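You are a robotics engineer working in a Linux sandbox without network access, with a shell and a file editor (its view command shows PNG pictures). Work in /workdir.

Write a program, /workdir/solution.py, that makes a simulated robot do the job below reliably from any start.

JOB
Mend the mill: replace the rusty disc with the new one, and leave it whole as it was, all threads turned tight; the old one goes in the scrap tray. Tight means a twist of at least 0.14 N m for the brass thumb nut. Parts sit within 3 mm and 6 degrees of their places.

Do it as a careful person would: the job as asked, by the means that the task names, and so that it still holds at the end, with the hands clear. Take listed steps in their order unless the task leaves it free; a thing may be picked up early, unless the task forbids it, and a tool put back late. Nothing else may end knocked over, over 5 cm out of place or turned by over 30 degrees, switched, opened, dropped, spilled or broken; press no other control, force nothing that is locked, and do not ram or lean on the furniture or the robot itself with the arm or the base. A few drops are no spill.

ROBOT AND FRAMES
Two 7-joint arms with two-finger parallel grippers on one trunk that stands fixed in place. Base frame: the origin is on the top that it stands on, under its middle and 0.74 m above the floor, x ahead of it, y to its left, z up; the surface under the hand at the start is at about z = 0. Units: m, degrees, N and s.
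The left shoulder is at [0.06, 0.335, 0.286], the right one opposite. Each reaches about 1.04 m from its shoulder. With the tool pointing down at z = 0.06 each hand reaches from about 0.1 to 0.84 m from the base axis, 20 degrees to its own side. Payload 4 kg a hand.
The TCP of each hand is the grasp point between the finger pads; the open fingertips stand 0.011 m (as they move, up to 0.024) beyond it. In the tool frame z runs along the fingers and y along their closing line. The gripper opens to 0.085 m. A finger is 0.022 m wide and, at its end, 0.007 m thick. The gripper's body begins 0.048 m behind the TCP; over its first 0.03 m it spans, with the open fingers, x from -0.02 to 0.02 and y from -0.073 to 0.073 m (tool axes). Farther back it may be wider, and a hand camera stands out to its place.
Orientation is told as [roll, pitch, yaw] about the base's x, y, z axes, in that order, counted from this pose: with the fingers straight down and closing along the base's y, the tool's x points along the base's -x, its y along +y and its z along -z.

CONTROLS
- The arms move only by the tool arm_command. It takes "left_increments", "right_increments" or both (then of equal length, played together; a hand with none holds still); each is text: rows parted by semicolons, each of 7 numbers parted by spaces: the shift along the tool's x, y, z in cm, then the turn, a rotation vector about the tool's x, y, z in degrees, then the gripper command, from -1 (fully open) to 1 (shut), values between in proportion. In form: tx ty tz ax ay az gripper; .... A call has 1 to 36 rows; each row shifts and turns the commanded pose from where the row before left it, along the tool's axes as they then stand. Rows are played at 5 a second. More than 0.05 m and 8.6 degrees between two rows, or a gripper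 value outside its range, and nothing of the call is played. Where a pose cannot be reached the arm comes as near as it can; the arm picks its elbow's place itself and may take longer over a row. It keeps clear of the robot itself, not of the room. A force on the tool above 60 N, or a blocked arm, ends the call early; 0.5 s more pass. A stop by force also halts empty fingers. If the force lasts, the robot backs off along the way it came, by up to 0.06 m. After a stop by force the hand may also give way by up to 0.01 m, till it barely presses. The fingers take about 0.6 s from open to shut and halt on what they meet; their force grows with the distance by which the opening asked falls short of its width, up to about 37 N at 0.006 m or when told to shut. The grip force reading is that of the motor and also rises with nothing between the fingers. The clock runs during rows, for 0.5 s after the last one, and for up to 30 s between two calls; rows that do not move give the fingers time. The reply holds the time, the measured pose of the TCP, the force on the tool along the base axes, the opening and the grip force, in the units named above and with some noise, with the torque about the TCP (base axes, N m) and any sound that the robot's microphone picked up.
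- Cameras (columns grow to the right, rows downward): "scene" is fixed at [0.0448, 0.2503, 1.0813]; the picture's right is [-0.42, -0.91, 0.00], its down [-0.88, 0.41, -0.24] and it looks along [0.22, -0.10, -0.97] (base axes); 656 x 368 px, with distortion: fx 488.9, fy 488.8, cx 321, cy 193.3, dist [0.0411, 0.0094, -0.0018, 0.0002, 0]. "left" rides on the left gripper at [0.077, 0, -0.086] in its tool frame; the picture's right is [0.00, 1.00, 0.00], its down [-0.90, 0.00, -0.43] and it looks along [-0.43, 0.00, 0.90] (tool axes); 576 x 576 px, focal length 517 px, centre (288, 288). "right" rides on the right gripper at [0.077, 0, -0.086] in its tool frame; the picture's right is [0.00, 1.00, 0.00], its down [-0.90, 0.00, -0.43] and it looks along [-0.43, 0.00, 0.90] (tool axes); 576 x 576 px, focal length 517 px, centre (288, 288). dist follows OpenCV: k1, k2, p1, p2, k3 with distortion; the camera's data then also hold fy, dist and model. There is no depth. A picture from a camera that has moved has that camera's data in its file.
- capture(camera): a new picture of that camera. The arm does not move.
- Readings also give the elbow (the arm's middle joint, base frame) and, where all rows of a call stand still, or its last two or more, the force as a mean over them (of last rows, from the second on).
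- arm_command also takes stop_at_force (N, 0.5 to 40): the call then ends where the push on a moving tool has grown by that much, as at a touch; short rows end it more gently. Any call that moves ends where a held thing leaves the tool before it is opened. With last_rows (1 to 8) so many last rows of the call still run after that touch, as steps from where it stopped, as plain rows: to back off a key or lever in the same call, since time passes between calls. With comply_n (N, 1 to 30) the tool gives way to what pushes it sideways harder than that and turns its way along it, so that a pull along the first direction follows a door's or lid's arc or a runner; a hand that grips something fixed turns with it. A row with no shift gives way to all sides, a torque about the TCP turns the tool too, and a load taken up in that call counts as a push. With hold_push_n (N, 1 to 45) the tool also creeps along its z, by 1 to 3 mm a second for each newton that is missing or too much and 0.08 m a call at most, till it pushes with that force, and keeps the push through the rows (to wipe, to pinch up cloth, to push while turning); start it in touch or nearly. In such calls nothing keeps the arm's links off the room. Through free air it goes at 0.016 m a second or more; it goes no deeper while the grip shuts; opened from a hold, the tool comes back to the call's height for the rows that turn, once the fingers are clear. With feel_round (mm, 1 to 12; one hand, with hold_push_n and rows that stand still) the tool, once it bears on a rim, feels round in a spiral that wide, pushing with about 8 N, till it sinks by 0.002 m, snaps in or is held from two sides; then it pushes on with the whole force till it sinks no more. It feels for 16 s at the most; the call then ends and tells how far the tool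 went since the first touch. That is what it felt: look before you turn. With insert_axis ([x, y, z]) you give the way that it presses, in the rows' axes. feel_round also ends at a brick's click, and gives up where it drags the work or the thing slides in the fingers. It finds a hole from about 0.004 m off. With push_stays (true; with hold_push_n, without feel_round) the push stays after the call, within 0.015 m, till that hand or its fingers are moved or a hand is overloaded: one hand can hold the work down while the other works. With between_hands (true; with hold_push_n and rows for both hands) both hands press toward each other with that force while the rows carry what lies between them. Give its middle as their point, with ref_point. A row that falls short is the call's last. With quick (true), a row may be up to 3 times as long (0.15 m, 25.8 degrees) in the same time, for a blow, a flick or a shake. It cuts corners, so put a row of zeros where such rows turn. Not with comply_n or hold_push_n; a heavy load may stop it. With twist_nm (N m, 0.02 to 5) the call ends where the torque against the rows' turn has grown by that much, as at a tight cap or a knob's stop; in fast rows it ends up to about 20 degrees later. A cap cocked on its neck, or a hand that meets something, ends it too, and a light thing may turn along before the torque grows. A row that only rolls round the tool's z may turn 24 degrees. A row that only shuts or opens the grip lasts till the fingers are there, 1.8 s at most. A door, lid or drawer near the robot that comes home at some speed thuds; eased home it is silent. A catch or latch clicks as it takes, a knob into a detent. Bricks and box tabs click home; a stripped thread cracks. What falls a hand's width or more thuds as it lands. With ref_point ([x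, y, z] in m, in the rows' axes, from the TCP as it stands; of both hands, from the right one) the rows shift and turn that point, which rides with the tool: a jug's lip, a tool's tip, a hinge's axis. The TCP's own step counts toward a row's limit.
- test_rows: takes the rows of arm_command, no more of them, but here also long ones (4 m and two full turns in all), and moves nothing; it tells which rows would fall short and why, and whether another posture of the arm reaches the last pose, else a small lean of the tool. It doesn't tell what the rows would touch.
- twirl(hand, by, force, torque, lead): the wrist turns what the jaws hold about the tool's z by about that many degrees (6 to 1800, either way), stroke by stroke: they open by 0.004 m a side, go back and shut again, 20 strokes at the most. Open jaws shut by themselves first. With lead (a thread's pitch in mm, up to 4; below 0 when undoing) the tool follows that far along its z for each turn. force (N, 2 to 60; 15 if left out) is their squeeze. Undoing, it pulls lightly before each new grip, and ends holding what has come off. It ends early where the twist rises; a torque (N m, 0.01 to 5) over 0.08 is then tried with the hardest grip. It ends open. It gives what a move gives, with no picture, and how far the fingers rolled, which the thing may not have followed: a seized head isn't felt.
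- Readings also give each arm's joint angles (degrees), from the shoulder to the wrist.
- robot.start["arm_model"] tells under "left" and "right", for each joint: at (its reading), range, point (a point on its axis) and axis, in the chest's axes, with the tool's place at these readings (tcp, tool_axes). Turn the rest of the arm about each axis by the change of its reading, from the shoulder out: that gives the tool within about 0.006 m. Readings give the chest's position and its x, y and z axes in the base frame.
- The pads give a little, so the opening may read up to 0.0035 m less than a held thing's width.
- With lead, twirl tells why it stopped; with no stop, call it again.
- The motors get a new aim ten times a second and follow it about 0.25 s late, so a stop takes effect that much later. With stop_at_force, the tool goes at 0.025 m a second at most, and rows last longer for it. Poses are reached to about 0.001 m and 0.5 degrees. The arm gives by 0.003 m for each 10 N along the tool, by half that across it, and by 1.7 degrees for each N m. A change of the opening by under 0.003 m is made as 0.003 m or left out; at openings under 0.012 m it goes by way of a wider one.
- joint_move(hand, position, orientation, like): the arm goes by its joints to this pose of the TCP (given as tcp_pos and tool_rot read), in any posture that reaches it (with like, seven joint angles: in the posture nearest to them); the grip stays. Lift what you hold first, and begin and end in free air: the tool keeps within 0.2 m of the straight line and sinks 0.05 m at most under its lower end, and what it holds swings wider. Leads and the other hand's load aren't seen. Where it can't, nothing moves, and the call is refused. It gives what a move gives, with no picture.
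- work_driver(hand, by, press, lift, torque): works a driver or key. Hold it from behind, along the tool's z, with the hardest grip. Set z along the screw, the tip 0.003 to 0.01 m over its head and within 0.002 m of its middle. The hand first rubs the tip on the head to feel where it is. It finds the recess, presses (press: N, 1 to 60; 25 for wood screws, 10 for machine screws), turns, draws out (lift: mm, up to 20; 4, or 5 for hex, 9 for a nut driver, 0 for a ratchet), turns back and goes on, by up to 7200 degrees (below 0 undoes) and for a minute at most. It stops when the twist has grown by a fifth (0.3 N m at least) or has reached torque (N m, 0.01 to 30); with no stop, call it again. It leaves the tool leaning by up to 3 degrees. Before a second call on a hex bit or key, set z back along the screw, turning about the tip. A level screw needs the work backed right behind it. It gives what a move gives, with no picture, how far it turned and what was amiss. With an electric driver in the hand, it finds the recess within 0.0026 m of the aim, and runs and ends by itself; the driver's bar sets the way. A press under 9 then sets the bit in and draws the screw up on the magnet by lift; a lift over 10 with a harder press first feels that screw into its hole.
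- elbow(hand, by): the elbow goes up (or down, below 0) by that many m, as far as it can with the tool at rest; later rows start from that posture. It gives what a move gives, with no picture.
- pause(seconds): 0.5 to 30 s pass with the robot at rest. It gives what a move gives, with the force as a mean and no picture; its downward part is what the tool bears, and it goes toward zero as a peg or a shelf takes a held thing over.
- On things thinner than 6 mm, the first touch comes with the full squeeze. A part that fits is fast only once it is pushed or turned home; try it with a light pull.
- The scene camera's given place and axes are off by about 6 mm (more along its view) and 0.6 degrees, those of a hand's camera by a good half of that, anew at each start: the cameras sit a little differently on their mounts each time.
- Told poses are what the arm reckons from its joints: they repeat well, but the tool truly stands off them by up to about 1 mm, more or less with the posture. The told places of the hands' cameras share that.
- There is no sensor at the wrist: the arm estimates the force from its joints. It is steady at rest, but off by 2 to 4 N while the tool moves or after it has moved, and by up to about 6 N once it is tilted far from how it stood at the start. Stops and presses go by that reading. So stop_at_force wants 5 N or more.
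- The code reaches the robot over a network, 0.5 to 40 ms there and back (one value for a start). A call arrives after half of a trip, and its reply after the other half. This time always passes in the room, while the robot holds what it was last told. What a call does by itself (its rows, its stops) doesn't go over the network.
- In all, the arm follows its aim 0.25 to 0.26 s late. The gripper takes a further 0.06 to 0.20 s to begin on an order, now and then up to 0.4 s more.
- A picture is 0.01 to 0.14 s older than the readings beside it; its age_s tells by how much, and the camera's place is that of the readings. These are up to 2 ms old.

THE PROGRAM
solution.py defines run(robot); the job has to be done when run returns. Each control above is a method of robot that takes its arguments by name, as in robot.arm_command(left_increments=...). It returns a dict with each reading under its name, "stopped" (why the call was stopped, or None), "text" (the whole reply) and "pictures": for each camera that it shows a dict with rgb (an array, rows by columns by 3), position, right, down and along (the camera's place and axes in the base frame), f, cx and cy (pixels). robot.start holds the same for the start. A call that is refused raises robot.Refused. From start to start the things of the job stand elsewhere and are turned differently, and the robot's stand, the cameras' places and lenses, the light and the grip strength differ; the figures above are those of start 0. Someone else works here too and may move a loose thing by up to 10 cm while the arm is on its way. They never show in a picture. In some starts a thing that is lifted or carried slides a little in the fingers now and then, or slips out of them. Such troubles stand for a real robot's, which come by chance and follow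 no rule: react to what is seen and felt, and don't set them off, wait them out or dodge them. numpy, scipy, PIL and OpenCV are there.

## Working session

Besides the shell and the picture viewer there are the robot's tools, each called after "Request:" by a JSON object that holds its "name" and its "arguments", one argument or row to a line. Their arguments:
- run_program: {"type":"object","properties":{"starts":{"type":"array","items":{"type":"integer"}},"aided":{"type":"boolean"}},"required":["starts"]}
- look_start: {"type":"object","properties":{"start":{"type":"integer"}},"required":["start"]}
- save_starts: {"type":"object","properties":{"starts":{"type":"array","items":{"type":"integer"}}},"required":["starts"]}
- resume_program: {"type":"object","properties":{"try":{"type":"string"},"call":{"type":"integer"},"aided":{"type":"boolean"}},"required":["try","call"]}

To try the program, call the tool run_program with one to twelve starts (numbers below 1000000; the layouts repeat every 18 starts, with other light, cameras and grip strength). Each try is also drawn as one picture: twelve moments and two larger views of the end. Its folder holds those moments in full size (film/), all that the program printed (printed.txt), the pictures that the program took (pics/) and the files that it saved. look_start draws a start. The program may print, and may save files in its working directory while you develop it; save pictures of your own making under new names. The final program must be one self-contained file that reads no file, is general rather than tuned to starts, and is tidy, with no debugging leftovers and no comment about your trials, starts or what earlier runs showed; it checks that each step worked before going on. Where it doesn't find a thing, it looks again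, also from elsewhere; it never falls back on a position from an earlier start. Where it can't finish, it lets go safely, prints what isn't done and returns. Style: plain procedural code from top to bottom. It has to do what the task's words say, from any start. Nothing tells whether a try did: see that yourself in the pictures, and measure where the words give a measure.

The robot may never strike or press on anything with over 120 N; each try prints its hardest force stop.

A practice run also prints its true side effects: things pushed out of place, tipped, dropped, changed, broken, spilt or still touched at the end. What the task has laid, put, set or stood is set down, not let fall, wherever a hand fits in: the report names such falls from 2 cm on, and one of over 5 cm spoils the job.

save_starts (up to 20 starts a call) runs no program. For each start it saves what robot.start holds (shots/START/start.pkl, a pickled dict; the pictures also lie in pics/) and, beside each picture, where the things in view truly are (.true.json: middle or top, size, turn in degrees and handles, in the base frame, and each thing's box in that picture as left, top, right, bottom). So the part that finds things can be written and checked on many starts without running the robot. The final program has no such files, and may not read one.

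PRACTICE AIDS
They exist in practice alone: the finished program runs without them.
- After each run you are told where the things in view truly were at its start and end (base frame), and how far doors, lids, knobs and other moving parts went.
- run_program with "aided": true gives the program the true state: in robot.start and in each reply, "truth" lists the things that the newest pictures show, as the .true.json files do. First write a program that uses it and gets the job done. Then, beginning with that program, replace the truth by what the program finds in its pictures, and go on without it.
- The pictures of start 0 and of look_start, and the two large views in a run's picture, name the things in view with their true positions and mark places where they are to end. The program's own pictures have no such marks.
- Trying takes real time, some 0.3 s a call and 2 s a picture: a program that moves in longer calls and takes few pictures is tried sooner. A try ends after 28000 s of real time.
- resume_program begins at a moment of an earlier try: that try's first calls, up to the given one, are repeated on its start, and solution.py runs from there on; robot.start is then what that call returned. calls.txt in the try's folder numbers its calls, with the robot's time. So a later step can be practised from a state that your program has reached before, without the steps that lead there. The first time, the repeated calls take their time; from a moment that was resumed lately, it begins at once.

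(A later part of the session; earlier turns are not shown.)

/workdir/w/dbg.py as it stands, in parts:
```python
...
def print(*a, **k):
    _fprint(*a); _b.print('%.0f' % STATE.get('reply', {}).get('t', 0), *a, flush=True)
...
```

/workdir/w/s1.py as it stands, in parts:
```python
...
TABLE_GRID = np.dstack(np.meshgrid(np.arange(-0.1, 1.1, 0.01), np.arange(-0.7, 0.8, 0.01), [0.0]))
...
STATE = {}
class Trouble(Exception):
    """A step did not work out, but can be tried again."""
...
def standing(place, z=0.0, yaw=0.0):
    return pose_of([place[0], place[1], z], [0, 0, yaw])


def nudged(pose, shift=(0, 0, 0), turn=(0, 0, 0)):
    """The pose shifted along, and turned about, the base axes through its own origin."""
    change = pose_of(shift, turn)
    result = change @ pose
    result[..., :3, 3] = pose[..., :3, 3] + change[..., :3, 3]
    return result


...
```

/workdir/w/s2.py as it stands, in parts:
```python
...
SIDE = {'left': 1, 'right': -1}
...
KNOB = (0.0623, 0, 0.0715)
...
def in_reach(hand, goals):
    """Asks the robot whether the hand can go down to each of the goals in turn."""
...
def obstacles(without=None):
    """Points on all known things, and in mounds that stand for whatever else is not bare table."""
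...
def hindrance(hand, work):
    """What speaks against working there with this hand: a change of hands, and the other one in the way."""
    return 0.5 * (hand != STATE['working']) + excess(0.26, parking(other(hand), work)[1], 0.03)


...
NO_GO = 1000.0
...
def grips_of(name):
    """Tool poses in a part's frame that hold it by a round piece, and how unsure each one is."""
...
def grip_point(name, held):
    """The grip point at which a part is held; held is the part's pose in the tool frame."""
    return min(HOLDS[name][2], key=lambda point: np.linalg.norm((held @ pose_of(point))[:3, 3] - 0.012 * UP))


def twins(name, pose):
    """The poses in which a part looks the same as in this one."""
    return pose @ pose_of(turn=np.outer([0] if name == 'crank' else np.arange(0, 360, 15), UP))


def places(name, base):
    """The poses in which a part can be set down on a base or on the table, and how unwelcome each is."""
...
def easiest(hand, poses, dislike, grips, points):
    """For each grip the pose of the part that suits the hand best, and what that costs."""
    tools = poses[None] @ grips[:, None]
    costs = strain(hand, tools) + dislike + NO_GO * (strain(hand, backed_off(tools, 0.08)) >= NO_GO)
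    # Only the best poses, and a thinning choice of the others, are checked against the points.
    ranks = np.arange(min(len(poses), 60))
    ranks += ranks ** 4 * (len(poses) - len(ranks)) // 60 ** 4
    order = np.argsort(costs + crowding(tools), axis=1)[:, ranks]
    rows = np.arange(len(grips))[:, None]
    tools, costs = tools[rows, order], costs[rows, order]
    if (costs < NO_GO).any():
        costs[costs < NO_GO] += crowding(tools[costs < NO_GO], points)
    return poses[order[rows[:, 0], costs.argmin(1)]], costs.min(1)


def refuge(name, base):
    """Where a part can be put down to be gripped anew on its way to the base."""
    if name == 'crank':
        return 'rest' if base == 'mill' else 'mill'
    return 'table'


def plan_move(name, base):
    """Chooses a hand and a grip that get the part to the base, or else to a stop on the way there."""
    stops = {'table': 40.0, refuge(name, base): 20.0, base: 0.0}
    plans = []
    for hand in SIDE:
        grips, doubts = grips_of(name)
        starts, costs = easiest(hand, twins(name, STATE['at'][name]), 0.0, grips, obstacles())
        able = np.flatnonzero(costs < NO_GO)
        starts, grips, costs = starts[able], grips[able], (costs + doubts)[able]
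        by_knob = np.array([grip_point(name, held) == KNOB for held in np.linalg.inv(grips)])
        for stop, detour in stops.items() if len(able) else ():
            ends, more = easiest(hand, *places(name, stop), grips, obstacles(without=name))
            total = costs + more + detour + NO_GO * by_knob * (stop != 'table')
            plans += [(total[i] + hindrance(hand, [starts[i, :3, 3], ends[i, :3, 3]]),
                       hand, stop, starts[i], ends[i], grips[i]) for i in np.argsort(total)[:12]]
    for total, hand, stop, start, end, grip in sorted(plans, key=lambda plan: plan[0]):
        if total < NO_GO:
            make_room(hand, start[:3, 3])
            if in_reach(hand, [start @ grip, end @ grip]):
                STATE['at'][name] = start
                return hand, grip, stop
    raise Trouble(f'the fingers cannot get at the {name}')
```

```bash
cd /workdir; sed -n 330,640p w/s3.py; cat w/dbg.py; cat w/drop.py; cat w/show.py
```

```text
    view, seat = look(hand), seat_of(name)
    if seat in ('mill', 'rest'):
        expect(view, seat)
    if seat != 'mill' or 'disc' not in name:
        expect(view, name, 0.25)
        creep(hand, STATE['at'][name] @ grip, 0.0015)
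        expect(look(hand), name, 0.25)
    creep(hand, STATE['at'][name] @ grip, 0.0015)


def take_hold(hand, name):
    STATE['handled'].add(name)
    set_jaws(hand, HOLDS[name][0] - 0.01)
    if abs(opening_of(hand) - HOLDS[name][0] + 0.001) > 0.004:
        raise Trouble(f'the fingers did not get a proper hold of the {name}')
    # The pads centre the part between them and turn its axis into their plane.
    held = np.linalg.inv(tool_pose(hand)) @ STATE['at'][name]
    pivot = pose_of(grip_point(name, held))
    held = held @ pivot
    held = nudged(held, -held[1, 3] * LEFT, np.degrees(np.cross(held[:3, 2], held[:3, 2] * [1, 0, 1])))
    STATE['load'] = {'hand': hand, 'name': name, 'held': held @ np.linalg.inv(pivot)}


def let_go(hand):
    STATE['load'] = {}
    set_jaws(hand, OPEN)


def over_nut(hand, roll, rise=0.0):
    """The tool's pose for turning the nut on the spindle."""
    position = STATE['at']['mill'][:3, 3] + (STATE['at']['nut'][2, 3] + TCP_OVER_NUT + rise) * UP
    return pointing_down(hand, position, roll)


def reach_for_nut(roll):
    hand = min(SIDE, key=lambda hand: strain(hand, over_nut(hand, 0)) + hindrance(hand, STATE['at']['nut'][:3, 3]))
    reach_for(hand, 'nut', np.linalg.inv(STATE['at']['nut']) @ over_nut(hand, roll))
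    return hand


def roll_round_nut(hand, roll):
    """Rolls the open fingers round the nut, by way of the middle of the wrist's range."""
    play(hand, way(hand, [over_nut(hand, 0)], 0.03))
    arrive(hand, over_nut(hand, roll))


def watch_nut(hand):
    """Measures anew where the mill stands and how high the nut is on its thread."""
    view = look(hand)
    expect(view, 'mill')
    STATE['at']['nut'] = nudged(STATE['at']['mill'], STATE['at']['nut'][2, 3] * UP)
    expect(view, 'nut', 0.25)
    return STATE['at']['nut'][2, 3]


def first_stroke(hand, loose):
    """Where the fingers first take the nut to undo it, and the poses that lead from there into the stroke."""
    if loose:
        # A nut that has dropped onto the spindle sticks until it has been turned in a little.
        return [over_nut(hand, 90 - HALF_STROKE), over_nut(hand, -HALF_STROKE, -PITCH / 4)]
    # Pressing down keeps the mill from turning along while a tight nut is broken loose.
    return [over_nut(hand, turn - HALF_STROKE, rise) for turn, rise in ((0, 0), (0, -0.003), (30, -0.003))]


def unscrew():
    """Turns the nut off the spindle, stroke by stroke. Returns the hand that then holds it."""
    hand = reach_for_nut(-HALF_STROKE)
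    for stroke in range(16):
        height = watch_nut(hand)
        rise = PITCH * 2 * HALF_STROKE / 360
        near_end = height + rise > SEATS['nut']['mill'] - 0.002 or stroke > 8
        start, *stops = [over_nut(hand, -HALF_STROKE)] if stroke else first_stroke(hand, near_end)
        middle, turned = over_nut(hand, 0, rise / 2), over_nut(hand, HALF_STROKE - 50, rise)
        back, pulled, lifted = (over_nut(hand, HALF_STROKE, rise + pull) for pull in (0, 0.0018, 0.009))
        stops += [middle, turned, pulled, back] if near_end else [middle, back]
        arrive(hand, start, within=0.0015)
        take_hold(hand, 'nut')
        if not play(hand, way(hand, stops, 0.001)):
            raise Trouble('the nut does not turn')
        if near_end and move(hand, lifted, 0.001, stop_at_force=6) and track(look(hand), 'mill'):
            return hand
        move(hand, back, 0.002)
        let_go(hand)
        STATE['at']['nut'] = nudged(STATE['at']['mill'], min(height + rise, SEATS['nut']['mill']) * UP)
        roll_round_nut(hand, -HALF_STROKE)
    raise Trouble('the nut does not come off')


def pick_up(name, base):
    """Takes a part in a grip that suits where it goes next. Returns that base, or a stop on the way."""
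    if name == 'nut' and seat_of('nut') == 'mill':
        unscrew()
        return base
    hand, grip, stop = plan_move(name, base)
    reach_for(hand, name, grip)
    take_hold(hand, name)
    return stop


def set_down(base):
    """Sets the part in the hand down on a base, lets go of it and backs off."""
    hand, name = STATE['load']['hand'], STATE['load']['name']
    top = 0.0 if base == 'table' else SHAPES[base]['skin'][:, 2].max()

    def best_place():
        grip = np.linalg.inv(STATE['load']['held'])
        poses, costs = easiest(hand, *places(name, base), grip[None], obstacles(without=name))
        if costs[0] >= NO_GO:
            raise Trouble(f'the {name} cannot be set on the {base} in this grip')
        return poses[0]

    def tool_for(pose):
        return pose @ np.linalg.inv(STATE['load']['held'])

    cross_over(hand, STATE['aim'][hand])
    look(hand)
    place = best_place()
    make_room(hand, place[:3, 3])
    cross_over(hand, tool_for(place))
    for attempt in range(5):
        view = look(hand)
        if base in ('mill', 'rest'):
            before = STATE['at'][base]
            expect(view, base)
            place = STATE['at'][base] @ np.linalg.inv(before) @ place
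        aside = towards(120 * attempt) * (0.0012 if attempt > 1 else 0)
        entry = nudged(place, aside + (max(top - place[2, 3], 0) + 0.005) * UP)
        creep(hand, tool_for(entry), 0.0009)
        move(hand, tool_for(nudged(place, aside - 0.004 * UP)), 0.003, stop_at_force=6)
        if STATE['at'][name][2, 3] - place[2, 3] < 0.0022:
            break
        cross_over(hand, tool_for(place))
    else:
        STATE['sure'].discard(base)
        raise Trouble(f'the {name} does not go onto the {base}')
    let_go(hand)
    STATE['at'][name] = place
    creep(hand, backed_off(STATE['aim'][hand], 0.08))
    view = look(hand)
    if base != 'table':
        expect(view, base)
    if not (seat_of(name) and track(view, name)):
        STATE['sure'].discard(name)


def recover(name, trouble):
    """After a mishap: distrusts what may have moved, and backs an empty hand off."""
    print(f'Trying again: {trouble}.')
    hand = STATE['working']
    if hand and not load_of(hand):
        STATE['sure'] -= {name, 'mill'}
        set_jaws(hand, OPEN)
        if STATE['aim'][hand][2, 3] < 0.17:
            move(hand, backed_off(STATE['aim'][hand], 0.06), 0.005, stop_at_force=10)


def insist(name, step, *details):
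    """Does a step on the named thing, and does it anew after a mishap. Returns what the step returns."""
    for _ in range(4):
        try:
            return step(*details)
        except Trouble as trouble:
            recover(name, trouble)
    raise Stuck(f'there is too much trouble with the {name}')


def in_place(name, base):
    """Whether a part sits on the base; on the mill, the crank also has to point as it did."""
    if (name, base) == ('crank', 'mill'):
        yaw = heading(STATE['at'][name][:3, 0]) - heading(STATE['at'][base][:3, 0])
        return seat_of(name) == base and abs(wrapped(yaw - STATE['crank yaw'])) < 3
    return seat_of(name) == base


def bring(name, base):
    """Moves a part onto a base or the table, and sees that it sits there."""
    if (name, base) == ('crank', 'mill'):
        # Only a look from all sides tells whether the mill has been turned meanwhile.
        STATE['sure'].discard('mill')
    stops = []
    for attempt in range(18):
        try:
            locate('mill')
            if not STATE['load']:
                locate(base)
                locate(name)
                if in_place(name, base):
                    return
                if attempt > 2 and name == 'nut' and 0.015 < apart(STATE['at'][name], STATE['at']['mill']) < 0.07:
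                    raise Buried('the nut lies out of reach in the bowl')
                # Where the part will not go at the second try, it is put down for a new grip.
                stop = pick_up(name, base)
                stops = [stop, stop] + [refuge(name, base)] * (stop == base)
            stop = stops.pop(0) if stops else 'table'
            locate(stop)
            set_down(stop)
        except Trouble as trouble:
            recover(name, trouble)
    raise Stuck(f'the {name} could not be put on the {base}')


def run_down(hand):
    """Turns the nut down its thread; tells whether it has come to its seat and withstands the twist there."""
    resists = False
    for _ in range(12):
        reply = STATE['robot'].twirl(hand=hand, by=30 if resists else 360, lead=PITCH / MM, torque=TWIST)
        STATE['reply'] = reply
        STATE['aim'][hand], STATE['jaws'][hand] = tool_pose(hand), opening_of(hand)
        resisted, resists = resists, 'rose to the torque' in (reply['stopped'] or '')
        set_jaws(hand, OPEN)
        height = watch_nut(hand)
        roll_round_nut(hand, 60)
        if resisted and resists and abs(reply['fingers rolled']) < 8:
            return height < NUT_TIGHT + 0.0015
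    return False


def tighten():
    """Screws the nut on and tells whether it has become tight."""
    bring('nut', 'mill')
    hand = reach_for_nut(60)
    tight = run_down(hand)
    if tight:
        # A last turn in the hardest grip, pressing down so that the mill stays put.
        set_jaws(hand, 0.0)
        if not play(hand, way(hand, [over_nut(hand, roll, -0.003) for roll in (60, 50, 40, 40)], 0.001)):
            raise Trouble('the last turn of the nut was cut short')
        set_jaws(hand, OPEN)
        watch_nut(hand)
    creep(hand, backed_off(STATE['aim'][hand], 0.08))
    return tight


def fasten_nut():
    """Turns the nut tight. One that jams or does not take the thread is taken off and started anew."""
    for _ in range(3):
        if insist('nut', tighten):
            return
        bring('nut', 'table')
    raise Stuck('the nut does not get tight')


def withdraw():
    """Puts what is still held on the table, or else lowers it until it rests, and takes the hand clear."""
    hand = STATE['working']
    try:
        if load_of(hand):
            set_down('table')
    except Trouble:
        if load_of(hand):
            move(hand, nudged(STATE['aim'][hand], -STATE['aim'][hand][2, 3] * UP), 0.005, stop_at_force=6)
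    let_go(hand)
    park(hand, [pose[:3, 3] for pose in STATE['at'].values()])


# ---------------------------------------------------------------- the job

MOVES = [('nut', 'table'), ('crank', 'rest'), ('old disc', 'tray'),
         ('new disc', 'mill'), ('crank', 'mill'), ('nut', 'mill')]


def begin(robot):
    start = robot.start
    STATE.update({'robot': robot, 'reply': start, 'at': {}, 'sure': set(), 'load': {}, 'working': None,
                  'calibrated': set(), 'handled': set(), 'missed': {hand: [] for hand in SIDE},
                  'table tint': {}, 'bare': np.zeros(TABLE_GRID.shape[:2], bool),
                  'mount': {camera: np.eye(4) for camera in ('scene', *SIDE)}})
    STATE['aim'] = {hand: tool_pose(hand) for hand in SIDE}
    STATE['jaws'] = {hand: min(opening_of(hand), WIDE) for hand in SIDE}
    STATE['shoulder'] = {hand: np.add(start['chest position'], start['arm_model'][hand]['point'][1])
                         for hand in SIDE}


def unbury():
    """Takes the topmost part out of the mill to get at a nut that has fallen in."""
    STATE['sure'].discard('nut')
    for name, base in (('crank', 'rest'), ('old disc', 'tray'), ('new disc', 'table')):
        if seat_of(name) == 'mill':
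            return bring(name, base)
    raise Stuck('the nut cannot be got out of the bowl')


def run(robot):
    begin(robot)
    done = 0
    try:
        insist('mill', survey)
        while done < len(MOVES):
            try:
                bring(*MOVES[done])
                if done == len(MOVES) - 1:
                    fasten_nut()
                done += 1
            except Buried:
                done = 0
                unbury()
        print('The mill is mended.')
    except (Stuck, robot.Refused) as reason:
        undone = [f'{name} to the {base}' for name, base in MOVES[done:]] + ['nut turned tight']
        print(f'Stopped: {reason}. Not done: {", ".join(undone)}.')
    if STATE['at'] and STATE['working']:
        try:
            insist('mill', withdraw)
        except (Stuck, robot.Refused):
            print(f'The {STATE["working"]} hand could not be taken clear.')


# ======================= practice logging (not part of the solution)
import time as _time, traceback as _tb
_T = {}; _NAMES = {'food mill bowl': 'mill', 'new disc': 'new disc', 'mill crank': 'crank', 'brass thumb nut': 'nut', 'rusty disc': 'old disc', 'scrap tray': 'tray', 'crank rest': 'rest'}
_D = {'depth': 0, 'n': 0, 'robot': None}
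import builtins as _b
def _fprint(*a, **k):
    with open('log.txt', 'a') as f: _b.print(*a, file=f)
def print(*a, **k):
    _fprint(*a); _b.print('%.0f' % STATE.get('reply', {}).get('t', 0), *a, flush=True)
def _f(p):
    if isinstance(p, np.ndarray) and p.shape == (4, 4): return '(%.1f %.1f %.1f y%.1f t%.1f)' % (*(p[:3, 3] * 1000), heading(p[:3, 0]), tilt_of(p))
    if isinstance(p, np.ndarray): return str(np.round(p, 3)) if p.size < 7 else 'arr%s' % (p.shape,)
    if isinstance(p, dict): return 'view'
    if isinstance(p, (list, tuple)): return '[' + ' '.join(_f(q) for q in p[:7]) + ']'
    if isinstance(p, (float, np.floating)): return '%.3g' % p
    return str(p)
def _log(*a): _fprint('%6.1f' % STATE.get('reply', {}).get('t', 0), '  ' * _D['depth'] + ' '.join(str(x) for x in a), flush=True)
def _tr(name):
    t = _T.get(name)
    return '' if not t else 'TRUE c(%.0f %.0f %.0f) y%s t%s z%s' % (*(np.array(t['centre']) * 1000), t['yaw'], t['tilt'], t['foot_top_z'])
def _wrap(fn, enter=False, after=None):
    g = globals()[fn]
    def w(*a, **k):
        if enter: _log('>', fn, _f(a), k or '')
        _D['depth'] += enter; t0 = _time.process_time()
        try: r = g(*a, **k)
        finally: _D['depth'] -= enter
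        dt = _time.process_time() - t0
        if not enter or r is not None: _log('<' if enter else '-', fn, '' if enter else _f(a), '=', _f(r), after(*a) if after else '', '%.1fs' % dt if dt > 1.5 else '')
        return r
    globals()[fn] = w
class _Robot:
    def __init__(s, r): s.r = r; s.start = r.start; s.Refused = r.Refused
    def __getattr__(s, n):
        def call(**k):
            if n == 'arm_command' and 'hook' in _D: _D['hook'](s.r, k)
            try: r = getattr(s.r, n)(**k); _D['n'] += 1
            except s.Refused as e: _log('REFUSED', n, str(e)[:200], _f([np.array(v) for v in k.values() if isinstance(v, list)])); raise
            for t in r.get('truth', []):
                if 'centre' in t and t['name'] in _NAMES: _T[_NAMES[t['name']]] = t
            if n == 'capture': _log('[%d] picture' % _D['n'], k['camera'])
            elif n == 'test_rows':
                if 'every row' not in r['text']: _log('[%d] test_rows' % _D['n'], r['text'][:300].replace('\n', ' | '))
            else:
                h = k.get('hand') or [x for x in SIDE if x + '_increments' in k][0]
                ex = [l[:110] for l in r['text'].split('\n') if not l.startswith(('left_', 'right_', 'chest', 't:')) and 'joints allow' not in l and not (l.startswith(('hardest', 'stops so')) and l in _D.setdefault('said', set()) or _D.setdefault('said', set()).add(l)) and not l.startswith('truth')]
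                _fprint('%6.1f' % r['t'], '  ' * _D['depth'] + '[%d]' % _D['n'], n[:5], h[0], len(k.get(h + '_increments', '').split(';')), {a: b for a, b in k.items() if 'incr' not in a and a not in ('hand', 'position', 'orientation', 'like')} or '', np.round(np.array(r[h + '_tcp_pos']) * 1000, 1).tolist(), r[h + '_tool_rot'], 'F', r[h + '_contact_force'], 'w', r[h + '_grip_width'], 'q', [int(q) for q in r[h + '_joint angles']], 'e', [int(1000 * q) for q in r[h + '_elbow']], ex or '', flush=True)
            return r
        return call
for _n in ('survey', 'bring', 'locate', 'examine', 'examine_mill', 'pick_up', 'unscrew', 'reach_for', 'set_down', 'tighten', 'withdraw', 'find_crank', 'plan_move', 'park', 'recover', 'glimpses'): _wrap(_n, True)
_wrap('find', after=lambda v, n, *a: _tr(n))
_wrap('calibrate', after=lambda v, m: '%s %s' % (np.round(STATE['mount'][v[0]['camera']][:3, 3] * 1000, 2), np.round(Rotation.from_matrix(STATE['mount'][v[0]['camera']][:3, :3]).as_rotvec(degrees=True), 2)))
_refine, _search = refine, search
def refine(v, n, *a):
    r = _refine(v, n, *a); _D['q'] = _D.get('q', []) + ['%.2f' % r[1]]; return r
def search(v, n, *a):
    q = _D.get('q', []); r = _search(v, n, *a); _D['q'] = q + ['s%.2f' % r[1]]
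    if n == 'handle': _log('handle', _f(r), _tr('mill'))
    return r
def _qs(): q = _D.get('q', []); return 'q ' + ' '.join(q if len(q) < 3 else [q[0], max(q[1:])])
for _n, _a in (('track', lambda v, n, *a: _f(STATE['at'][n]) + ' ' + _qs() + ' ' + _tr(n)), ('measure_load', lambda v, n: _f(STATE['at'][n]) + ' held' + _f(STATE['load']['held']) + ' ' + _qs() + ' ' + _tr(n))):
    def _mk(g):
        def w(*a):
            _D['q'] = []; return g(*a)
        return w
    globals()[_n] = _mk(globals()[_n]); _wrap(_n, after=_a)
_recover0 = recover
def recover(name, trouble):
    _D['same'] = [t for t in _D.get('same', []) if t == str(trouble)] + [str(trouble)]
    if len(_D['same']) > 2 and 'slipped' not in str(trouble): _D['same'] = []; raise Stuck('PRACTICE CUT: ' + str(trouble))
    _recover0(name, trouble)
_run = run
def run(robot):
    try: _run(_Robot(robot))
    except Exception: print(_tb.format_exc())

# ======================= practice: provoked drops (not part of the solution)
_DROPS = DROPS_HERE
_set_down = set_down
def set_down(base):
    hand, name = STATE['load']['hand'], STATE['load']['name']
    if 'rng' not in _D: _D['rng'] = np.random.default_rng(int(abs(STATE['robot'].start['pictures']['scene']['position'][0]) * 1e7) + SEED_HERE)
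    rng = _D['rng']; key = name + '>' + base; chance, where = _DROPS.pop(key, (0, 0))
    if rng.random() < chance:
        where = rng.choice(where.split())
        level = safe_level(hand, STATE['aim'][hand][None])
        if where == 'lift':
            z0 = STATE['aim'][hand][2, 3]
            creep(hand, raised(STATE['aim'][hand], level - rng.uniform(0, 0.25) * (level - z0)))
        else:
            cross_over(hand, STATE['aim'][hand]); look(hand)
            poses, costs = easiest(hand, *places(name, base), np.linalg.inv(STATE['load']['held'])[None], obstacles(without=name))
            goal = poses[0] @ np.linalg.inv(STATE['load']['held']); make_room(hand, goal[:3, 3])
            path_ = route(hand, STATE['aim'][hand], goal); goal = raised(goal, safe_level(hand, path_))
            path_ = route(hand, raised(STATE['aim'][hand], goal[2, 3]), goal)
            cross_over(hand, path_[-1] if where == 'hover' else path_[rng.integers(2, 22)])
        print('PROVOKED', key, where, _f(STATE['at'][name]))
        set_jaws(hand, HOLDS[name][0] + 0.004); set_jaws(hand, HOLDS[name][0] - 0.01)
        STATE['load'] = {}
        raise Trouble('provoked (still between the fingers)')
    return _set_down(base)
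_recover = recover
def recover(name, trouble):
    _recover(name, trouble)
    if 'slipped' in str(trouble) or 'provoked' in str(trouble):
        STATE['robot'].capture(camera=STATE['working']); m = STATE['at']['mill']
        print('   now', name, _tr(name), 'mill', _f(m))
import sys,re,glob
f=sys.argv[1]; a=float(sys.argv[2]) if len(sys.argv)>2 else 0; b=float(sys.argv[3]) if len(sys.argv)>3 else 1e9
mode=sys.argv[4] if len(sys.argv)>4 else 'a'
t=0
for l in open((glob.glob(f'/workdir/runs/{f}/**/log.txt',recursive=True)+[f'/workdir/runs/{f}/printed.txt'])[0]):
    m=re.match(r'\s*([\d.]+) ',l)
    if m: t=float(m.group(1))
    if not a<=t<=b: continue
    if 'picture' in l or ' handle ' in l: continue
    if mode=='s' and re.search(r'\[\d+\] (arm_c|elbow|joint)',l) and not re.search(r"\['",l): continue
    if mode=='s' and ('> locate' in l or 'elbow' in l or '> examine' in l or '< examine' in l or 'glimpse' in l): continue
    l=re.sub(r' +',' ',l).replace(', ',' ').replace("{'stop_at_force': ",'{f').replace('out of reach approached as far as the arm can','OOR').replace('arm_c ','')
    l=re.sub(r' q (\d\.\d\d)( \d\.\d\d){4,}',lambda m:' q %s %s'%(m[1],max(m[0].split()[2:])),l)
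    if mode=='s' and re.search(r'find \[\[view\]|view view\] mill|pick_up|> plan_move|> reach_for|^Trying|> park',l): continue
    print(l.rstrip()[:200])
```

```bash
cd /workdir; ls runs/038_start3; tail -30 runs/038_start3/log.txt | cut -c1-220; tail -5 runs/038_start3/printed.txt; tail -5 runs/038_start3/calls.txt | cut -c1-200; cat w/p4.py
```

```text
calls.txt
film
film.png
log.txt
pics
printed.txt
solution.py
 257.4     [105] picture left
 257.4     - measure_load [view nut] = None (420.0 -21.4 164.4 y29.0 t2.1) held(-0.4 0.3 28.3 y-64.2 t178.2) q 0.75 0.92 TRUE c(420 -22 174) y-177.0 t2 z[0.164, 0.184] 
 265.5     [106] arm_c l 33 {'stop_at_force': 10} [421.2, -20.6, 33.0] [-0.4, -1.6, 145.7] F [0.0, 1.7, 0.3] w 0.0296 q [43, 46, 0, 92, 0, 43, -10] e [283, 124, 577] 
 266.9     [107] arm_c l 4 {'stop_at_force': 6} [420.9, -20.6, 28.0] [-0.4, -1.6, 145.7] F [0.2, 1.9, 1.3] w 0.0296 q [43, 46, 0, 92, 0, 42, -10] e [284, 122, 574] ['stopped in row 4 (left hand): the force on the tool ch
 267.8     [108] arm_c l 1  [420.9, -20.6, 27.9] [-0.4, -1.6, 145.7] F [0.4, 1.7, 0.9] w 0.0416 q [43, 46, 0, 92, 0, 42, -10] e [285, 122, 575] 
 271.9     [109] arm_c l 18 {'stop_at_force': 10} [422.8, -22.5, 108.4] [-0.4, -1.6, 145.7] F [-1.1, 0.1, -1.0] w 0.0416 q [43, 39, 0, 88, 0, 53, -10] e [257, 150, 611] 
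 271.9     [110] picture left
 271.9     - track [view nut] = True (420.6 -20.2 0.0 y30.0 t0.0) q 0.86 TRUE c(421 -20 9) y-176.0 t0 z[0.0, 0.018] 
 271.9   > locate [mill] 
 271.9   > locate [table] 
 271.9   > locate [nut] 
 271.9 > bring [crank rest] 
 271.9   > locate [mill] 
 271.9   > locate [rest] 
 271.9     > examine [rest (329.6 491.8 0.0 y89.3 t0.0)] 
 273.5       [111] arm_c l 1  [422.7, -22.5, 108.1] [-0.4, -1.6, 145.7] F [-1.2, 0.1, -1.0] w 0.0851 q [43, 39, 0, 88, 0, 53, -10] e [257, 150, 611] 
 279.6       [112] arm_c l 28 {'stop_at_force': 10} [422.5, -22.3, 239.8] [-0.4, -1.6, 145.7] F [-0.3, 1.6, -0.2] w 0.0851 q [43, 30, -1, 77, 0, 73, -10] e [220, 186, 647] 
 282.0       [113] joint l 1  [483.1, 183.8, 239.9] [-0.5, -0.9, -155.7] F [-1.7, -0.1, 1.4] w 0.0851 q [18, 22, 0, 90, 0, 67, -42] e [217, 282, 673] 
 284.4       [114] joint l 1  [441.4, 370.5, 239.4] [-0.5, -0.4, -96.9] F [-1.2, -0.2, 0.6] w 0.0851 q [-5, 14, 0, 102, 0, 63, -76] e [166, 345, 693] 
 286.8       [115] joint l 1  [329.4, 492.1, 240.0] [-0.1, -0.2, -38.1] F [-0.7, 0.3, 0.5] w 0.0851 q [-29, 5, 2, 114, 0, 60, -109] e [92, 355, 704] 
 286.8       [116] picture left
 293.1       [117] joint l 1  [329.6, 492.0, 160.0] [-0.1, -0.3, -148.2] F [-0.3, 0.5, 0.6] w 0.0851 q [-33, 13, -2, 122, 1, 44, -1] e [138, 388, 695] 
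 293.1       [118] picture left
 299.4       [119] joint l 1  [329.5, 492.1, 159.6] [-0.2, -0.1, 101.7] F [-1.4, 1.9, 0.6] w 0.0851 q [-33, 13, -2, 123, 0, 43, 108] e [137, 386, 696] 
 299.4       [120] picture left
 299.4       - find [[view view view] rest [0.33  0.492 0.   ] 0.15] = [(319.9 495.2 0.0 y89.4 t0.0) 0.871] TRUE c(320 495 30) y-90.0 t0 z[0.0, 0.06] 
 299.4     < examine  = [(319.9 495.2 0.0 y89.4 t0.0) 0.871]  
 299.4   > locate [crank] 
 299.4   > pick_up [crank rest] 
 299.4     > plan_move [crank rest] 
116 286.8 s capture
117 293.1 s joint_move
118 293.1 s capture
119 299.4 s joint_move
120 299.4 s capture
import sys,time
from scipy.spatial import ConvexHull
exec(open('/workdir/w/s1.py').read()); exec(open('/workdir/w/s2.py').read()); exec(open('/workdir/w/s3.py').read())
make_room=lambda *a:None; in_reach=lambda *a:True
def world():
    mill=standing([.30,.2],0,-95.5)
    STATE.update(at={'mill':mill,'tray':standing([.309,-.18],0,-90),'rest':standing([.32,.495],0,-90)},missed={'left':[],'right':[]},
     bare=(TABLE_GRID[...,0]<.75)&(TABLE_GRID[...,1]>-.5)&~((TABLE_GRID[...,0]>.52)&(abs(TABLE_GRID[...,1]-.25)<.2)),shoulder={'left':np.array([.06,.335,.286]),'right':np.array([.06,-.335,.286])},working='left',sure=set(),load={}); STATE['crank yaw']=30
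def rests(name,com):
    sk=SHAPES[name]['skin']; h=ConvexHull(sk); out=[]
    d=-(h.equations[:,:3]@com+h.equations[:,3])
    for s,e,dd in zip(h.simplices,h.equations,d):
        p=com+dd*e[:3]; A=np.vstack([sk[s].T,np.ones(3)]); w=np.linalg.lstsq(A,np.append(p,1),rcond=None)[0]
        if (w>-1e-6).all() and not any(n@e[:3]>0.97 for n,_ in out): out.append((e[:3],dd))
    return out
name,base=sys.argv[1:3]
com={'crank':[0.002,0,0.028],'nut':[0,0,.0105]}.get(name,[0,0,.008])
rng=np.random.default_rng(0)
R=rests(name,np.array(com))
if name!='crank': R=list({int(np.degrees(np.arccos(-n[2]))/20):(n,d) for n,d in R}.values())
if 'disc' in name: R=[(np.array([np.sin(np.radians(48)),0,np.cos(np.radians(48))]),0)]
R=[r for r in R if len(sys.argv)<5 or r[0][2]>-0.1]
for n,d in R:
    print('down',n.round(2),'com h %.0f'%(d*1000))
    for k in range(int(sys.argv[3])):
        world(); P=np.eye(4); P[:3,:3]=Rotation.align_vectors([[0,0,-1]],[n])[0].as_matrix()
        spot=[(.43,.02),(.39,.36),(.2,-.02),(.2,.37)][k%4]
        P=standing(spot,0,rng.uniform(0,360))@P; P[2,3]-=outward(P,SHAPES[name]['skin'])[:,2].min(); STATE['at'][name]=P
        t=time.time()
        try:
            h,g,stop=plan_move(name,base); T=STATE['at'][name]@g
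            e,c=easiest(h,*places(name,stop),g[None],obstacles(without=name))
            print('  ',spot,'tilt %.0f'%tilt_of(P),h,stop,'grip lean %.0f'%(180-tilt_of(g)),np.round(g[:3,3]*1000),'tool lean %.0f'%(180-tilt_of(T)),'-> %.0f part tilt %.0f'%(180-tilt_of(e[0]@g),tilt_of(e[0])),'%.0fs'%(time.time()-t))
        except Trouble as e: print('  ',spot,'tilt %.0f'%tilt_of(P),'NONE','%.0fs'%(time.time()-t))
import resource; print('MB',resource.getrusage(resource.RUSAGE_SELF).ru_maxrss//1024)
```

```bash
cd /workdir; cat > w/p9.py <<'E'
import sys,time,resource
exec(open('/workdir/w/s1.py').read()); exec(open('/workdir/w/s2.py').read()); exec(open('/workdir/w/s3.py').read())
make_room=lambda *a:None; in_reach=lambda *a:True
mill=standing([.30,.2],0,-95.5)
STATE.update(at={'mill':mill,'tray':standing([.309,-.18],0,-90),'rest':standing([.32,.495],0,-90),'crank':nudged(mill,[0,0,.055],[0,0,30])},missed={'left':[],'right':[]},
     bare=(TABLE_GRID[...,0]<.75)&(TABLE_GRID[...,1]>-.5)&~((TABLE_GRID[...,0]>.52)&(abs(TABLE_GRID[...,1]-.25)<.2)),shoulder={'left':np.array([.06,.335,.286]),'right':np.array([.06,-.335,.286])},working='left',sure=set(),load={}); STATE['crank yaw']=30
t=time.time(); h,g,s=plan_move('crank','rest'); print(h,s,g.round(3),time.time()-t, resource.getrusage(resource.RUSAGE_SELF).ru_maxrss//1024)
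E
(ulimit -v 6000000; python3 w/p9.py); cat runs/038_start3/printed.txt; free -m
```

```text
left rest [[-0.866  0.5    0.    -0.   ]
 [ 0.5    0.866 -0.     0.   ]
 [-0.     0.    -1.     0.055]
 [ 0.     0.     0.     1.   ]] 20.008504390716553 1900
               total        used        free      shared  buff/cache   available
Mem:            3984         411        3481          13         320        3573
Swap:              0           0           0
```

```bash
cd /workdir; cp w/s1.py w/s1.bak11; cp w/s2.py w/s2.bak11; cp w/s3.py w/s3.bak11; python3 - <<'E'
s=open('w/s2.py').read()
s=s.replace('''    """For each grip the pose of the part that suits the hand best, and what that costs."""
    tools =''','''    """For each grip the pose of the part that suits the hand best, and what that costs."""
    if len(grips) * len(poses) > 50000:
        halves = [easiest(hand, poses, dislike, some, points) for some in np.array_split(grips, 2)]
        return [np.concatenate(column) for column in zip(*halves)]
    tools =''')
old=s[s.index('def plan_move'):]
new='''def plan_move(name, base):
    """Chooses a hand and a grip that get the part to the base, or else to a stop on the way there."""
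    grips, doubts = grips_of(name)
    by_knob = np.array([grip_point(name, held) == KNOB for held in np.linalg.inv(grips)])
    picks = {hand: easiest(hand, twins(name, STATE['at'][name]), 0.0, grips, obstacles()) for hand in SIDE}
    plans = []
    for stop, detour in ((base, 0.0), (refuge(name, base), 20.0), ('table', 40.0)):
        for hand, (starts, costs) in picks.items():
            costs = costs + doubts + detour + NO_GO * by_knob * (stop != 'table')
            able = np.flatnonzero(costs < min([NO_GO] + [plan[0] + 15 for plan in plans]))
            if len(able):
                ends, more = easiest(hand, *places(name, stop), grips[able], obstacles(without=name))
                best = np.argsort(costs[able] + more)[:12]
                plans += [(costs[i] + extra + hindrance(hand, [starts[i, :3, 3], end[:3, 3]]),
                           hand, stop, starts[i], end, grips[i])
                          for i, end, extra in zip(able[best], ends[best], more[best])]
    for total, hand, stop, start, end, grip in sorted(plans, key=lambda plan: plan[0]):
        if total < NO_GO:
            make_room(hand, start[:3, 3])
            if in_reach(hand, [start @ grip, end @ grip]):
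                STATE['at'][name] = start
                return hand, grip, stop
    raise Trouble(f'the fingers cannot get at the {name}')
'''
s=s.replace(old,new)
open('w/s2.py','w').write(s)
E
python3 w/p9.py; python3 w/show.py 038_start1 560 1000 s | cut -c1-190
```

```text
left rest [[-0.866  0.5    0.    -0.   ]
 [ 0.5    0.866 -0.     0.   ]
 [-0.     0.    -1.     0.055]
 [ 0.     0.     0.     1.   ]] 1.8998057842254639 123
 569.0 - find [[view view view] tray [ 0.356 -0.209 0. ] 0.15] = [(360.2 -229.2 0.0 y-0.1 t0.0) 0.724] TRUE c(360 -230 11) y-90.0 t0 z[0.0 0.022]
 569.0 < plan_move = [right (-0.0 0.0 49.7 y180.0 t180.0) tray] 3.4s
 582.2 - track [view mill 0.45] = True (326.7 141.8 0.0 y-70.9 t0.0) q 0.96 TRUE c(316 185 59) y-71.0 t0 z[0.0 0.118]
 592.4 - measure_load [view old disc] = None (326.5 141.8 129.6 y-115.9 t0.1) held(0.7 -0.1 50.0 y179.9 t179.9) q 0.81 0.75 TRUE c(327 141 155) y-71.0 t0 z[0.129 0.18]
PROVOKED old disc>tray way (375.9 47.2 136.1 y-128.0 t0.3)
 596.6 > recover [old disc the old disc slipped out of the fingers]
 now old disc TRUE c(430 -47 25) y131.0 t131 z[-0.038 0.088] mill (326.7 141.8 0.0 y-70.9 t0.0)
 635.4 - find [[view view view] old disc [0.376 0.047 0.137] 0.15] = [(445.4 -36.9 40.4 y136.3 t130.4) 0.734] TRUE c(430 -47 25) y131.0 t131 z[-0.038 0.088] 15.8s
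 665.2 - find [[view view view] old disc [ 0.445 -0.037 0.04 ] 0.15] = [(445.3 -36.2 40.3 y-137.2 t130.3) 0.739] TRUE c(430 -47 25) y131.0 t131 z[-0.038 0.088] 19.8s
 665.2 > recover [old disc the fingers cannot get at the old disc]
 717.5 - find [[view view view] old disc [ 0.445 -0.036 0.04 ] 0.15] = [(445.3 -36.4 40.8 y-26.7 t130.2) 0.709] TRUE c(430 -47 25) y131.0 t131 z[-0.038 0.088] 20.4s
 745.9 < plan_move = [left (9.7 0.0 24.0 y180.0 t90.0) table]
 757.0 - track [view old disc 0.25] = True (444.9 -35.9 40.1 y-173.4 t130.5) q 0.47 s0.51 TRUE c(430 -47 25) y131.0 t131 z[-0.038 0.088]
 761.6 - track [view old disc 0.25] = False (444.9 -35.9 40.1 y-173.4 t130.5) q 0.18 s0.00 TRUE c(430 -47 25) y131.0 t131 z[-0.038 0.088]
 761.6 > recover [old disc the old disc is not where it was]
 805.0 - find [[view view view] old disc [ 0.445 -0.036 0.04 ] 0.15] = [(444.5 -36.7 40.8 y-169.4 t130.1) 0.761] TRUE c(430 -47 25) y131.0 t131 z[-0.038 0.088] 15.3s
 805.0 > recover [old disc the fingers cannot get at the old disc]
 855.1 - find [[view view view] old disc [ 0.445 -0.037 0.041] 0.15] = [(444.6 -36.7 40.5 y-69.5 t130.3) 0.741] TRUE c(430 -47 25) y131.0 t131 z[-0.038 0.088] 13.2s
 855.1 < plan_move = [left (12.7 0.0 24.0 y180.0 t90.0) table]
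 878.7 - track [view old disc 0.25] = True (444.6 -36.0 40.4 y-175.0 t130.5) q 0.51 s0.52 TRUE c(430 -47 25) y131.0 t131 z[-0.038 0.088]
 883.3 - track [view old disc 0.25] = True (440.7 -30.2 41.6 y-160.9 t139.8) q 0.16 s0.36 TRUE c(430 -47 25) y131.0 t131 z[-0.038 0.088]
 886.2 > set_down [table]
 888.8 [313] l 21 {f10} [415.8 -36.8 83.8] [5.6 -46.8 11.4] F [-0.8 0.5 1.9] w 0.0068 q [72 47 0 103 64 53 42] e [160 36 570] ['stopped in row 12 (left hand): the held thing left the tool; t
 888.8 > recover [old disc the old disc slipped out of the fingers]
 now old disc TRUE c(454 -23 25) y126.0 t131 z[-0.047 0.096] mill (325.8 141.3 0.0 y-71.0 t0.0)
 929.6 - find [[view view view] old disc [ 0.441 -0.031 0.093] 0.15] = [(472.1 -19.1 40.1 y66.6 t130.2) 0.752] TRUE c(454 -23 25) y126.0 t131 z[-0.047 0.096] 18.3s
 929.6 < plan_move = [left (9.7 0.0 24.0 y180.0 t90.0) table]
 957.0 - track [view old disc 0.25] = True (472.2 -18.6 40.2 y-172.3 t130.5) q 0.65 s0.66 TRUE c(454 -23 25) y126.0 t131 z[-0.047 0.096]
 961.7 - track [view old disc 0.25] = True (472.4 -18.0 40.6 y-172.3 t130.7) q 0.49 s0.42 TRUE c(454 -23 25) y126.0 t131 z[-0.047 0.096]
 964.4 > set_down [table]
 968.8 - measure_load [view old disc] = None (472.2 -18.0 109.9 y-172.4 t130.6) held(-24.2 0.1 9.7 y125.8 t90.1) q 0.87 TRUE c(454 -23 94) y126.0 t131 z[0.023 0.166]
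 970.7 REFUSED joint_move it found no way there; nothing moved [[ 0.623 -0.098 0.125] [ 0.48 59.923 -149.568] arr(7,)]
 974.3 [346] l 22 [560.5 -70.6 125.9] [42.8 24.3 -78.0] F [-1.3 0.6 2.5] w 0.0172 q [41 66 -44 63 84 93 175] e [352 80 459] ['left hand OOR: row 14 (row 14: joint 7 at its end (1 is at the s
 974.3 > recover [old disc the left hand was held up on its way]
 974.3 > set_down [table]
 974.3 REFUSED joint_move it found no way there; nothing moved [[ 0.56 -0.071 0.126] [ 42.8 24.3 -78. ] arr(7,)]
 975.3 - measure_load [view old disc] = None (570.7 -88.3 109.1 y-143.4 t65.2) held(-24.6 -0.1 9.3 y169.9 t90.6) q 0.78 0.79 TRUE c(567 -65 120) y-50.0 t65 z[0.053 0.188]
 975.3 REFUSED joint_move it found no way there; nothing moved [[ 0.63 -0.142 0.126] [ 36.106 44.435 -116.878] arr(7,)]
 977.2 [349] l 6 [561.3 -71.1 125.3] [42.8 24.3 -78.5] F [-1.2 0.6 1.5] w 0.0172 q [39 68 -50 64 89 97 175] e [366 89 445] ['left hand OOR: row 1 (row 1: joint 7 at its end (1 is at the shou
 977.2 > recover [old disc the left hand was held up on its way]
 977.2 > set_down [table]
 977.2 REFUSED joint_move it found no way there; nothing moved [[ 0.561 -0.071 0.126] [ 42.8 24.3 -78.5] arr(7,)]
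 978.1 - measure_load [view old disc] = None (571.2 -88.7 110.1 y-143.9 t64.8) held(-24.5 -0.4 9.7 y-158.7 t90.9) q 0.74 0.79 TRUE c(568 -66 122) y-50.0 t65 z[0.054 0.189]
 978.1 REFUSED joint_move it found no way there; nothing moved [[ 0.629 -0.143 0.126] [ 35.664 44.286 -117.248] arr(7,)]
 979.8 [352] l 6 [561.1 -71.1 126.7] [42.8 24.3 -78.5] F [-1.1 0.4 1.8] w 0.0172 q [39 68 -50 64 89 97 175] e [366 89 446] ['left hand OOR: row 1 (row 1: joint 7 at its end (1 is at the shou
Stopped: PRACTICE CUT: the left hand was held up on its way. Not done: old disc to the tray new disc to the mill crank to the mill nut to the mill nut turned tight.
 979.8 > withdraw []
 979.8 > set_down [table]
 979.8 REFUSED joint_move it found no way there; nothing moved [[ 0.561 -0.071 0.127] [ 42.8 24.3 -78.5] arr(7,)]
 980.8 - measure_load [view old disc] = None (571.0 -88.7 110.1 y-143.9 t64.8) held(-24.4 -0.4 9.5 y-158.5 t90.9) q 0.87 TRUE c(568 -66 121) y-50.0 t65 z[0.054 0.189]
 980.8 REFUSED joint_move it found no way there; nothing moved [[ 0.629 -0.143 0.126] [ 35.687 44.29 -117.224] arr(7,)]
 981.7 [355] l 6 [561.1 -71.1 126.7] [42.8 24.3 -78.5] F [-1.0 0.3 1.7] w 0.0172 q [39 68 -50 64 89 97 175] e [366 89 446] ['left hand OOR: row 1 (row 1: joint 7 at its end (1 is at the shou
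 983.2 [356] l 27 {f6} [560.9 -71.3 99.9] [42.9 24.3 -78.4] F [-1.3 0.5 2.9] w 0.0068 q [39 70 -50 64 90 96 173] e [371 85 429] ['stopped in row 6 (left hand): the held thing left the tool; 
 983.2 > recover [mill the old disc slipped out of the fingers]
 now mill TRUE c(316 185 59) y-71.0 t0 z[0.0 0.118] mill (325.8 141.5 0.0 y-71.1 t0.0)
 987.4 > withdraw []
 988.8 [360] l 19 {f10} [524.3 -96.1 155.4] [42.1 23.6 -78.8] F [-1.0 0.5 5.3] w 0.042 q [42 67 -55 62 89 103 175] e [352 76 451] ['left hand OOR: row 4 (row 4: joint 7 at its end (1 is at t
 988.8 > recover [mill the left hand was held up on its way]
 990.1 [361] l 14 {f10} [518.0 -100.8 164.0] [42.1 23.5 -78.3] F [-0.6 0.1 2.2] w 0.042 q [43 67 -55 60 89 104 175] e [346 70 453] ['left hand OOR: row 4 (row 4: the arm would meet the other
 990.1 > withdraw []
```

```bash
cd /workdir; python3 w/show.py 038_start2 700 1100 s | cut -c1-190 | head -60
```

```text
 740.4 - find [[view view view] old disc [0.37 0.047 0.135] 0.15] = [(348.5 77.2 0.0 y0.0 t0.0) 0.667] TRUE c(349 75 25) y-83.0 t0 z[0.0 0.05] 19.9s
 769.3 < plan_move = [right (-3.3 0.0 52.2 y180.0 t165.0) tray] 2.1s
 777.4 - track [view old disc 0.25] = True (348.4 76.3 0.0 y120.0 t0.0) q 0.85 TRUE c(349 75 25) y-83.0 t0 z[0.0 0.05]
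 781.4 - track [view old disc 0.25] = True (348.6 76.1 0.0 y120.0 t0.0) q 0.78 TRUE c(349 75 25) y-83.0 t0 z[0.0 0.05]
 783.4 > set_down [tray]
 785.0 [281] r 28 {f10} [350.3 73.0 83.6] [0.1 -15.2 119.8] F [0.8 -0.4 -1.2] w 0.0084 q [44 38 0 100 -22 40 -88] e [249 -152 617] ['stopped in row 7 (right hand): the held thing left the to
 785.0 > recover [old disc the old disc slipped out of the fingers]
 now old disc TRUE c(349 74 25) y-82.0 t0 z[0.0 0.05] mill (306.5 164.5 0.0 y-112.6 t0.0)
 831.0 - find [[view view view] old disc [0.349 0.076 0.031] 0.15] = [(347.3 75.4 0.0 y0.0 t0.0) 0.601] TRUE c(349 74 25) y-82.0 t0 z[0.0 0.05] 14.5s
 853.8 < plan_move = [right (-3.3 0.0 52.2 y180.0 t165.0) tray] 1.6s
 861.9 - track [view old disc 0.25] = True (347.5 75.2 0.0 y120.0 t0.0) q 0.87 TRUE c(349 74 25) y-82.0 t0 z[0.0 0.05]
 865.8 - track [view old disc 0.25] = True (347.5 74.8 0.0 y120.0 t0.0) q 0.74 TRUE c(349 74 25) y-82.0 t0 z[0.0 0.05]
 867.9 > set_down [tray]
 874.5 - measure_load [view old disc] = None (349.0 71.2 129.5 y120.2 t6.7) held(13.5 0.6 50.3 y179.7 t158.4) q 0.23 0.87 TRUE c(349 72 154) y-83.0 t7 z[0.122 0.187]
 882.3 - measure_load [view old disc] = None (360.0 -229.5 136.2 y-165.3 t0.2) held(13.5 0.6 50.2 y179.7 t158.3) q 0.88 TRUE c(360 -230 161) y-8.0 t0 z[0.136 0.186]
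 890.1 [319] r 11 {f6} [365.9 -227.2 55.6] [-0.2 -21.5 -165.2] F [-0.2 0.3 3.0] w 0.0164 q [16 39 0 108 0 53 -2] e [319 -257 609] ['stopped in row 11 (right hand): the force on the tool chan
 895.3 - track [view tray 0.45] = True (360.3 -229.3 0.0 y89.9 t0.0) q 0.80 TRUE c(360 -230 11) y-90.0 t0 z[0.0 0.022]
 895.3 - track [view old disc] = True (360.5 -228.8 4.0 y-165.1 t0.0) q 0.79 TRUE c(361 -229 29) y-8.0 t0 z[0.004 0.054]
 895.3 > bring [new disc mill]
 915.1 - find [[view view view] new disc [ 0.398 -0.071 0. ] 0.15] = [(400.0 -60.2 0.0 y0.0 t0.0) 0.836] TRUE c(401 -61 25) y-90.0 t0 z[0.0 0.05]
 927.2 < plan_move = [left (-0.0 0.0 49.7 y180.0 t180.0) mill] 4.3s
 935.6 - track [view new disc 0.25] = True (399.5 -59.7 0.0 y135.0 t0.0) q 0.93 TRUE c(401 -61 25) y-90.0 t0 z[0.0 0.05]
 939.6 - track [view new disc 0.25] = True (399.3 -59.9 0.0 y135.0 t0.0) q 0.71 TRUE c(401 -61 25) y-90.0 t0 z[0.0 0.05]
 945.7 - measure_load [view new disc] = None (399.8 -59.6 61.7 y135.0 t0.4) held(0.2 -0.2 49.7 y180.0 t179.6) q 0.86 TRUE c(401 -61 87) y-90.0 t0 z[0.062 0.112]
PROVOKED new disc>mill hover (306.5 163.3 132.1 y142.2 t0.3)
 954.6 > recover [new disc the new disc slipped out of the fingers]
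 now new disc TRUE c(278 215 25) y-64.0 t0 z[0.0 0.05] mill (306.5 164.5 0.0 y-112.7 t0.0)
Stopped: the mill was not found. Not done: new disc to the mill crank to the mill nut to the mill nut turned tight.
1052.5 > withdraw []
```

```bash
cd /workdir; python3 w/show.py 038_start6 280 1100 s | cut -c1-190 | head -30; python3 w/show.py 038_start1 720 760 a | cut -c1-200 | head -20
```

```text
 281.2 - measure_load [view nut] = None (500.2 500.1 301.9 y90.1 t0.0) held(0.5 0.0 29.0 y-77.5 t179.3) q 0.98 TRUE c(499 500 312) y-120.0 t1 z[0.303 0.321]
 296.1 [115] l 4 {f6} [499.2 499.7 27.9] [0.0 -0.7 -167.3] F [-1.4 1.3 1.0] w 0.0293 q [-21 43 0 100 0 36 8] e [328 438 590] ['stopped in row 4 (left hand): the force on the tool changed by 
 301.1 - track [view nut] = True (500.4 500.0 0.0 y90.0 t0.0) q 0.81 TRUE c(498 500 9) y-120.0 t0 z[0.0 0.018]
 301.1 > bring [crank rest]
 324.8 - find [[view view view] rest [0.328 0.499 0. ] 0.15] = [(321.4 495.7 0.0 y89.9 t0.0) 0.75] TRUE c(320 495 30) y-90.0 t0 z[0.0 0.06]
 324.8 < plan_move = [left (-0.0 0.0 54.7 y150.0 t180.0) rest] 29.0s
 365.6 - track [view mill 0.45] = True (237.6 175.8 0.0 y-86.5 t0.0) q 0.95 TRUE c(238 222 59) y-87.0 t0 z[0.0 0.118]
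 365.6 - track [view crank 0.25] = True (237.6 176.6 54.8 y-86.3 t1.6) q 0.76 TRUE c(237 163 98) y-86.0 t3 z[0.052 0.144]
 369.6 - track [view crank 0.25] = True (237.3 176.9 54.5 y-86.6 t2.3) q 0.76 TRUE c(237 163 98) y-86.0 t3 z[0.052 0.144]
 376.4 - measure_load [view crank] = None (237.6 176.8 128.6 y-86.3 t2.6) held(-0.0 0.5 55.9 y149.9 t179.4) q 0.85 0.92 TRUE c(237 163 173) y-86.0 t2 z[0.127 0.218] 1.5s
PROVOKED crank>rest way (339.0 432.8 149.8 y-114.7 t0.7)
 387.2 [144] l 1 [339.8 432.7 205.9] [-0.9 -0.6 -144.8] F [0.2 -0.1 -2.0] w 0.0293 q [-18 6 1 119 0 54 -15] e [106 350 703] ['heard: thud']
 388.1 > recover [crank the crank slipped out of the fingers]
 now crank TRUE c(330 323 19) y-112.0 t127 z[-0.06 0.098] mill (237.6 175.8 0.0 y-86.5 t0.0)
 431.4 - find [[view view view] crank [0.339 0.433 0.15 ] 0.15] = [(305.7 354.9 42.7 y-111.5 t126.5) 0.519] TRUE c(330 323 19) y-112.0 t127 z[-0.06 0.098] 40.4s
 475.9 - find [[view view view] crank [0.306 0.355 0.043] 0.15] = [(305.7 354.2 44.1 y-110.4 t128.0) 0.492] TRUE c(330 323 19) y-112.0 t127 z[-0.06 0.098] 43.9s
 475.9 > recover [crank the fingers cannot get at the crank]
 539.9 - find [[view view view] crank [0.306 0.354 0.044] 0.15] = [(307.4 353.9 41.9 y-111.7 t127.9) 0.449] TRUE c(330 323 19) y-112.0 t127 z[-0.06 0.098] 44.3s
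 539.9 > recover [crank the fingers cannot get at the crank]
 603.8 - find [[view view view] crank [0.307 0.354 0.042] 0.15] = [(305.6 355.1 43.1 y-111.7 t127.6) 0.448] TRUE c(330 323 19) y-112.0 t127 z[-0.06 0.098] 45.9s
Stopped: PRACTICE CUT: the fingers cannot get at the crank. Not done: crank to the rest old disc to the tray new disc to the mill crank to the mill nut to the mill nut turned tight.
 603.8 > withdraw []
 742.4 [260] joint r 1 [443.2 -204.0 290.0] [-0.1 0.1 144.1] F [-3.0 -2.2 2.7] w 0.0847 q [16 14 -2 93 0 72 -54] e [159 -306 693]
 745.9 [261] joint r 1 [362.5 -335.0 380.1] [-0.2 0.2 179.8] F [0.0 -2.2 1.9] w 0.0847 q [1 -1 2 94 0 86 1] e [48 -336 706]
 745.9 < plan_move = [left (9.7 0.0 24.0 y180.0 t90.0) table]
 745.9 > reach_for [left old disc (9.7 0.0 24.0 y180.0 t90.0)]
 748.1 [263] joint l 1 [428.7 414.8 312.7] [-20.5 -10.0 162.3] F [-1.4 -0.2 2.2] w 0.0425 q [4 11 0 96 22 77 8] e [146 328 698]
 750.4 [264] joint l 1 [497.4 210.1 245.7] [-30.0 -26.4 105.3] F [-0.1 1.0 1.0] w 0.0425 q [40 23 0 102 44 64 17] e [192 224 671]
 752.7 [265] joint l 1 [368.0 -53.6 178.4] [-17.7 -40.4 32.9] F [-0.1 2.3 3.2] w 0.0425 q [75 31 -1 108 60 52 33] e [119 119 645]
 757.0 [266] l 19 {f10} [368.8 -53.8 90.4] [-17.8 -40.3 33.0] F [-0.5 -0.7 1.9] w 0.0425 q [77 42 1 111 69 45 17] e [125 54 597]
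 757.0 - track [view old disc 0.25] = True (444.9 -35.9 40.1 y-173.4 t130.5) q 0.47 s0.51 TRUE c(430 -47 25) y131.0 t131 z[-0.038 0.088]
```

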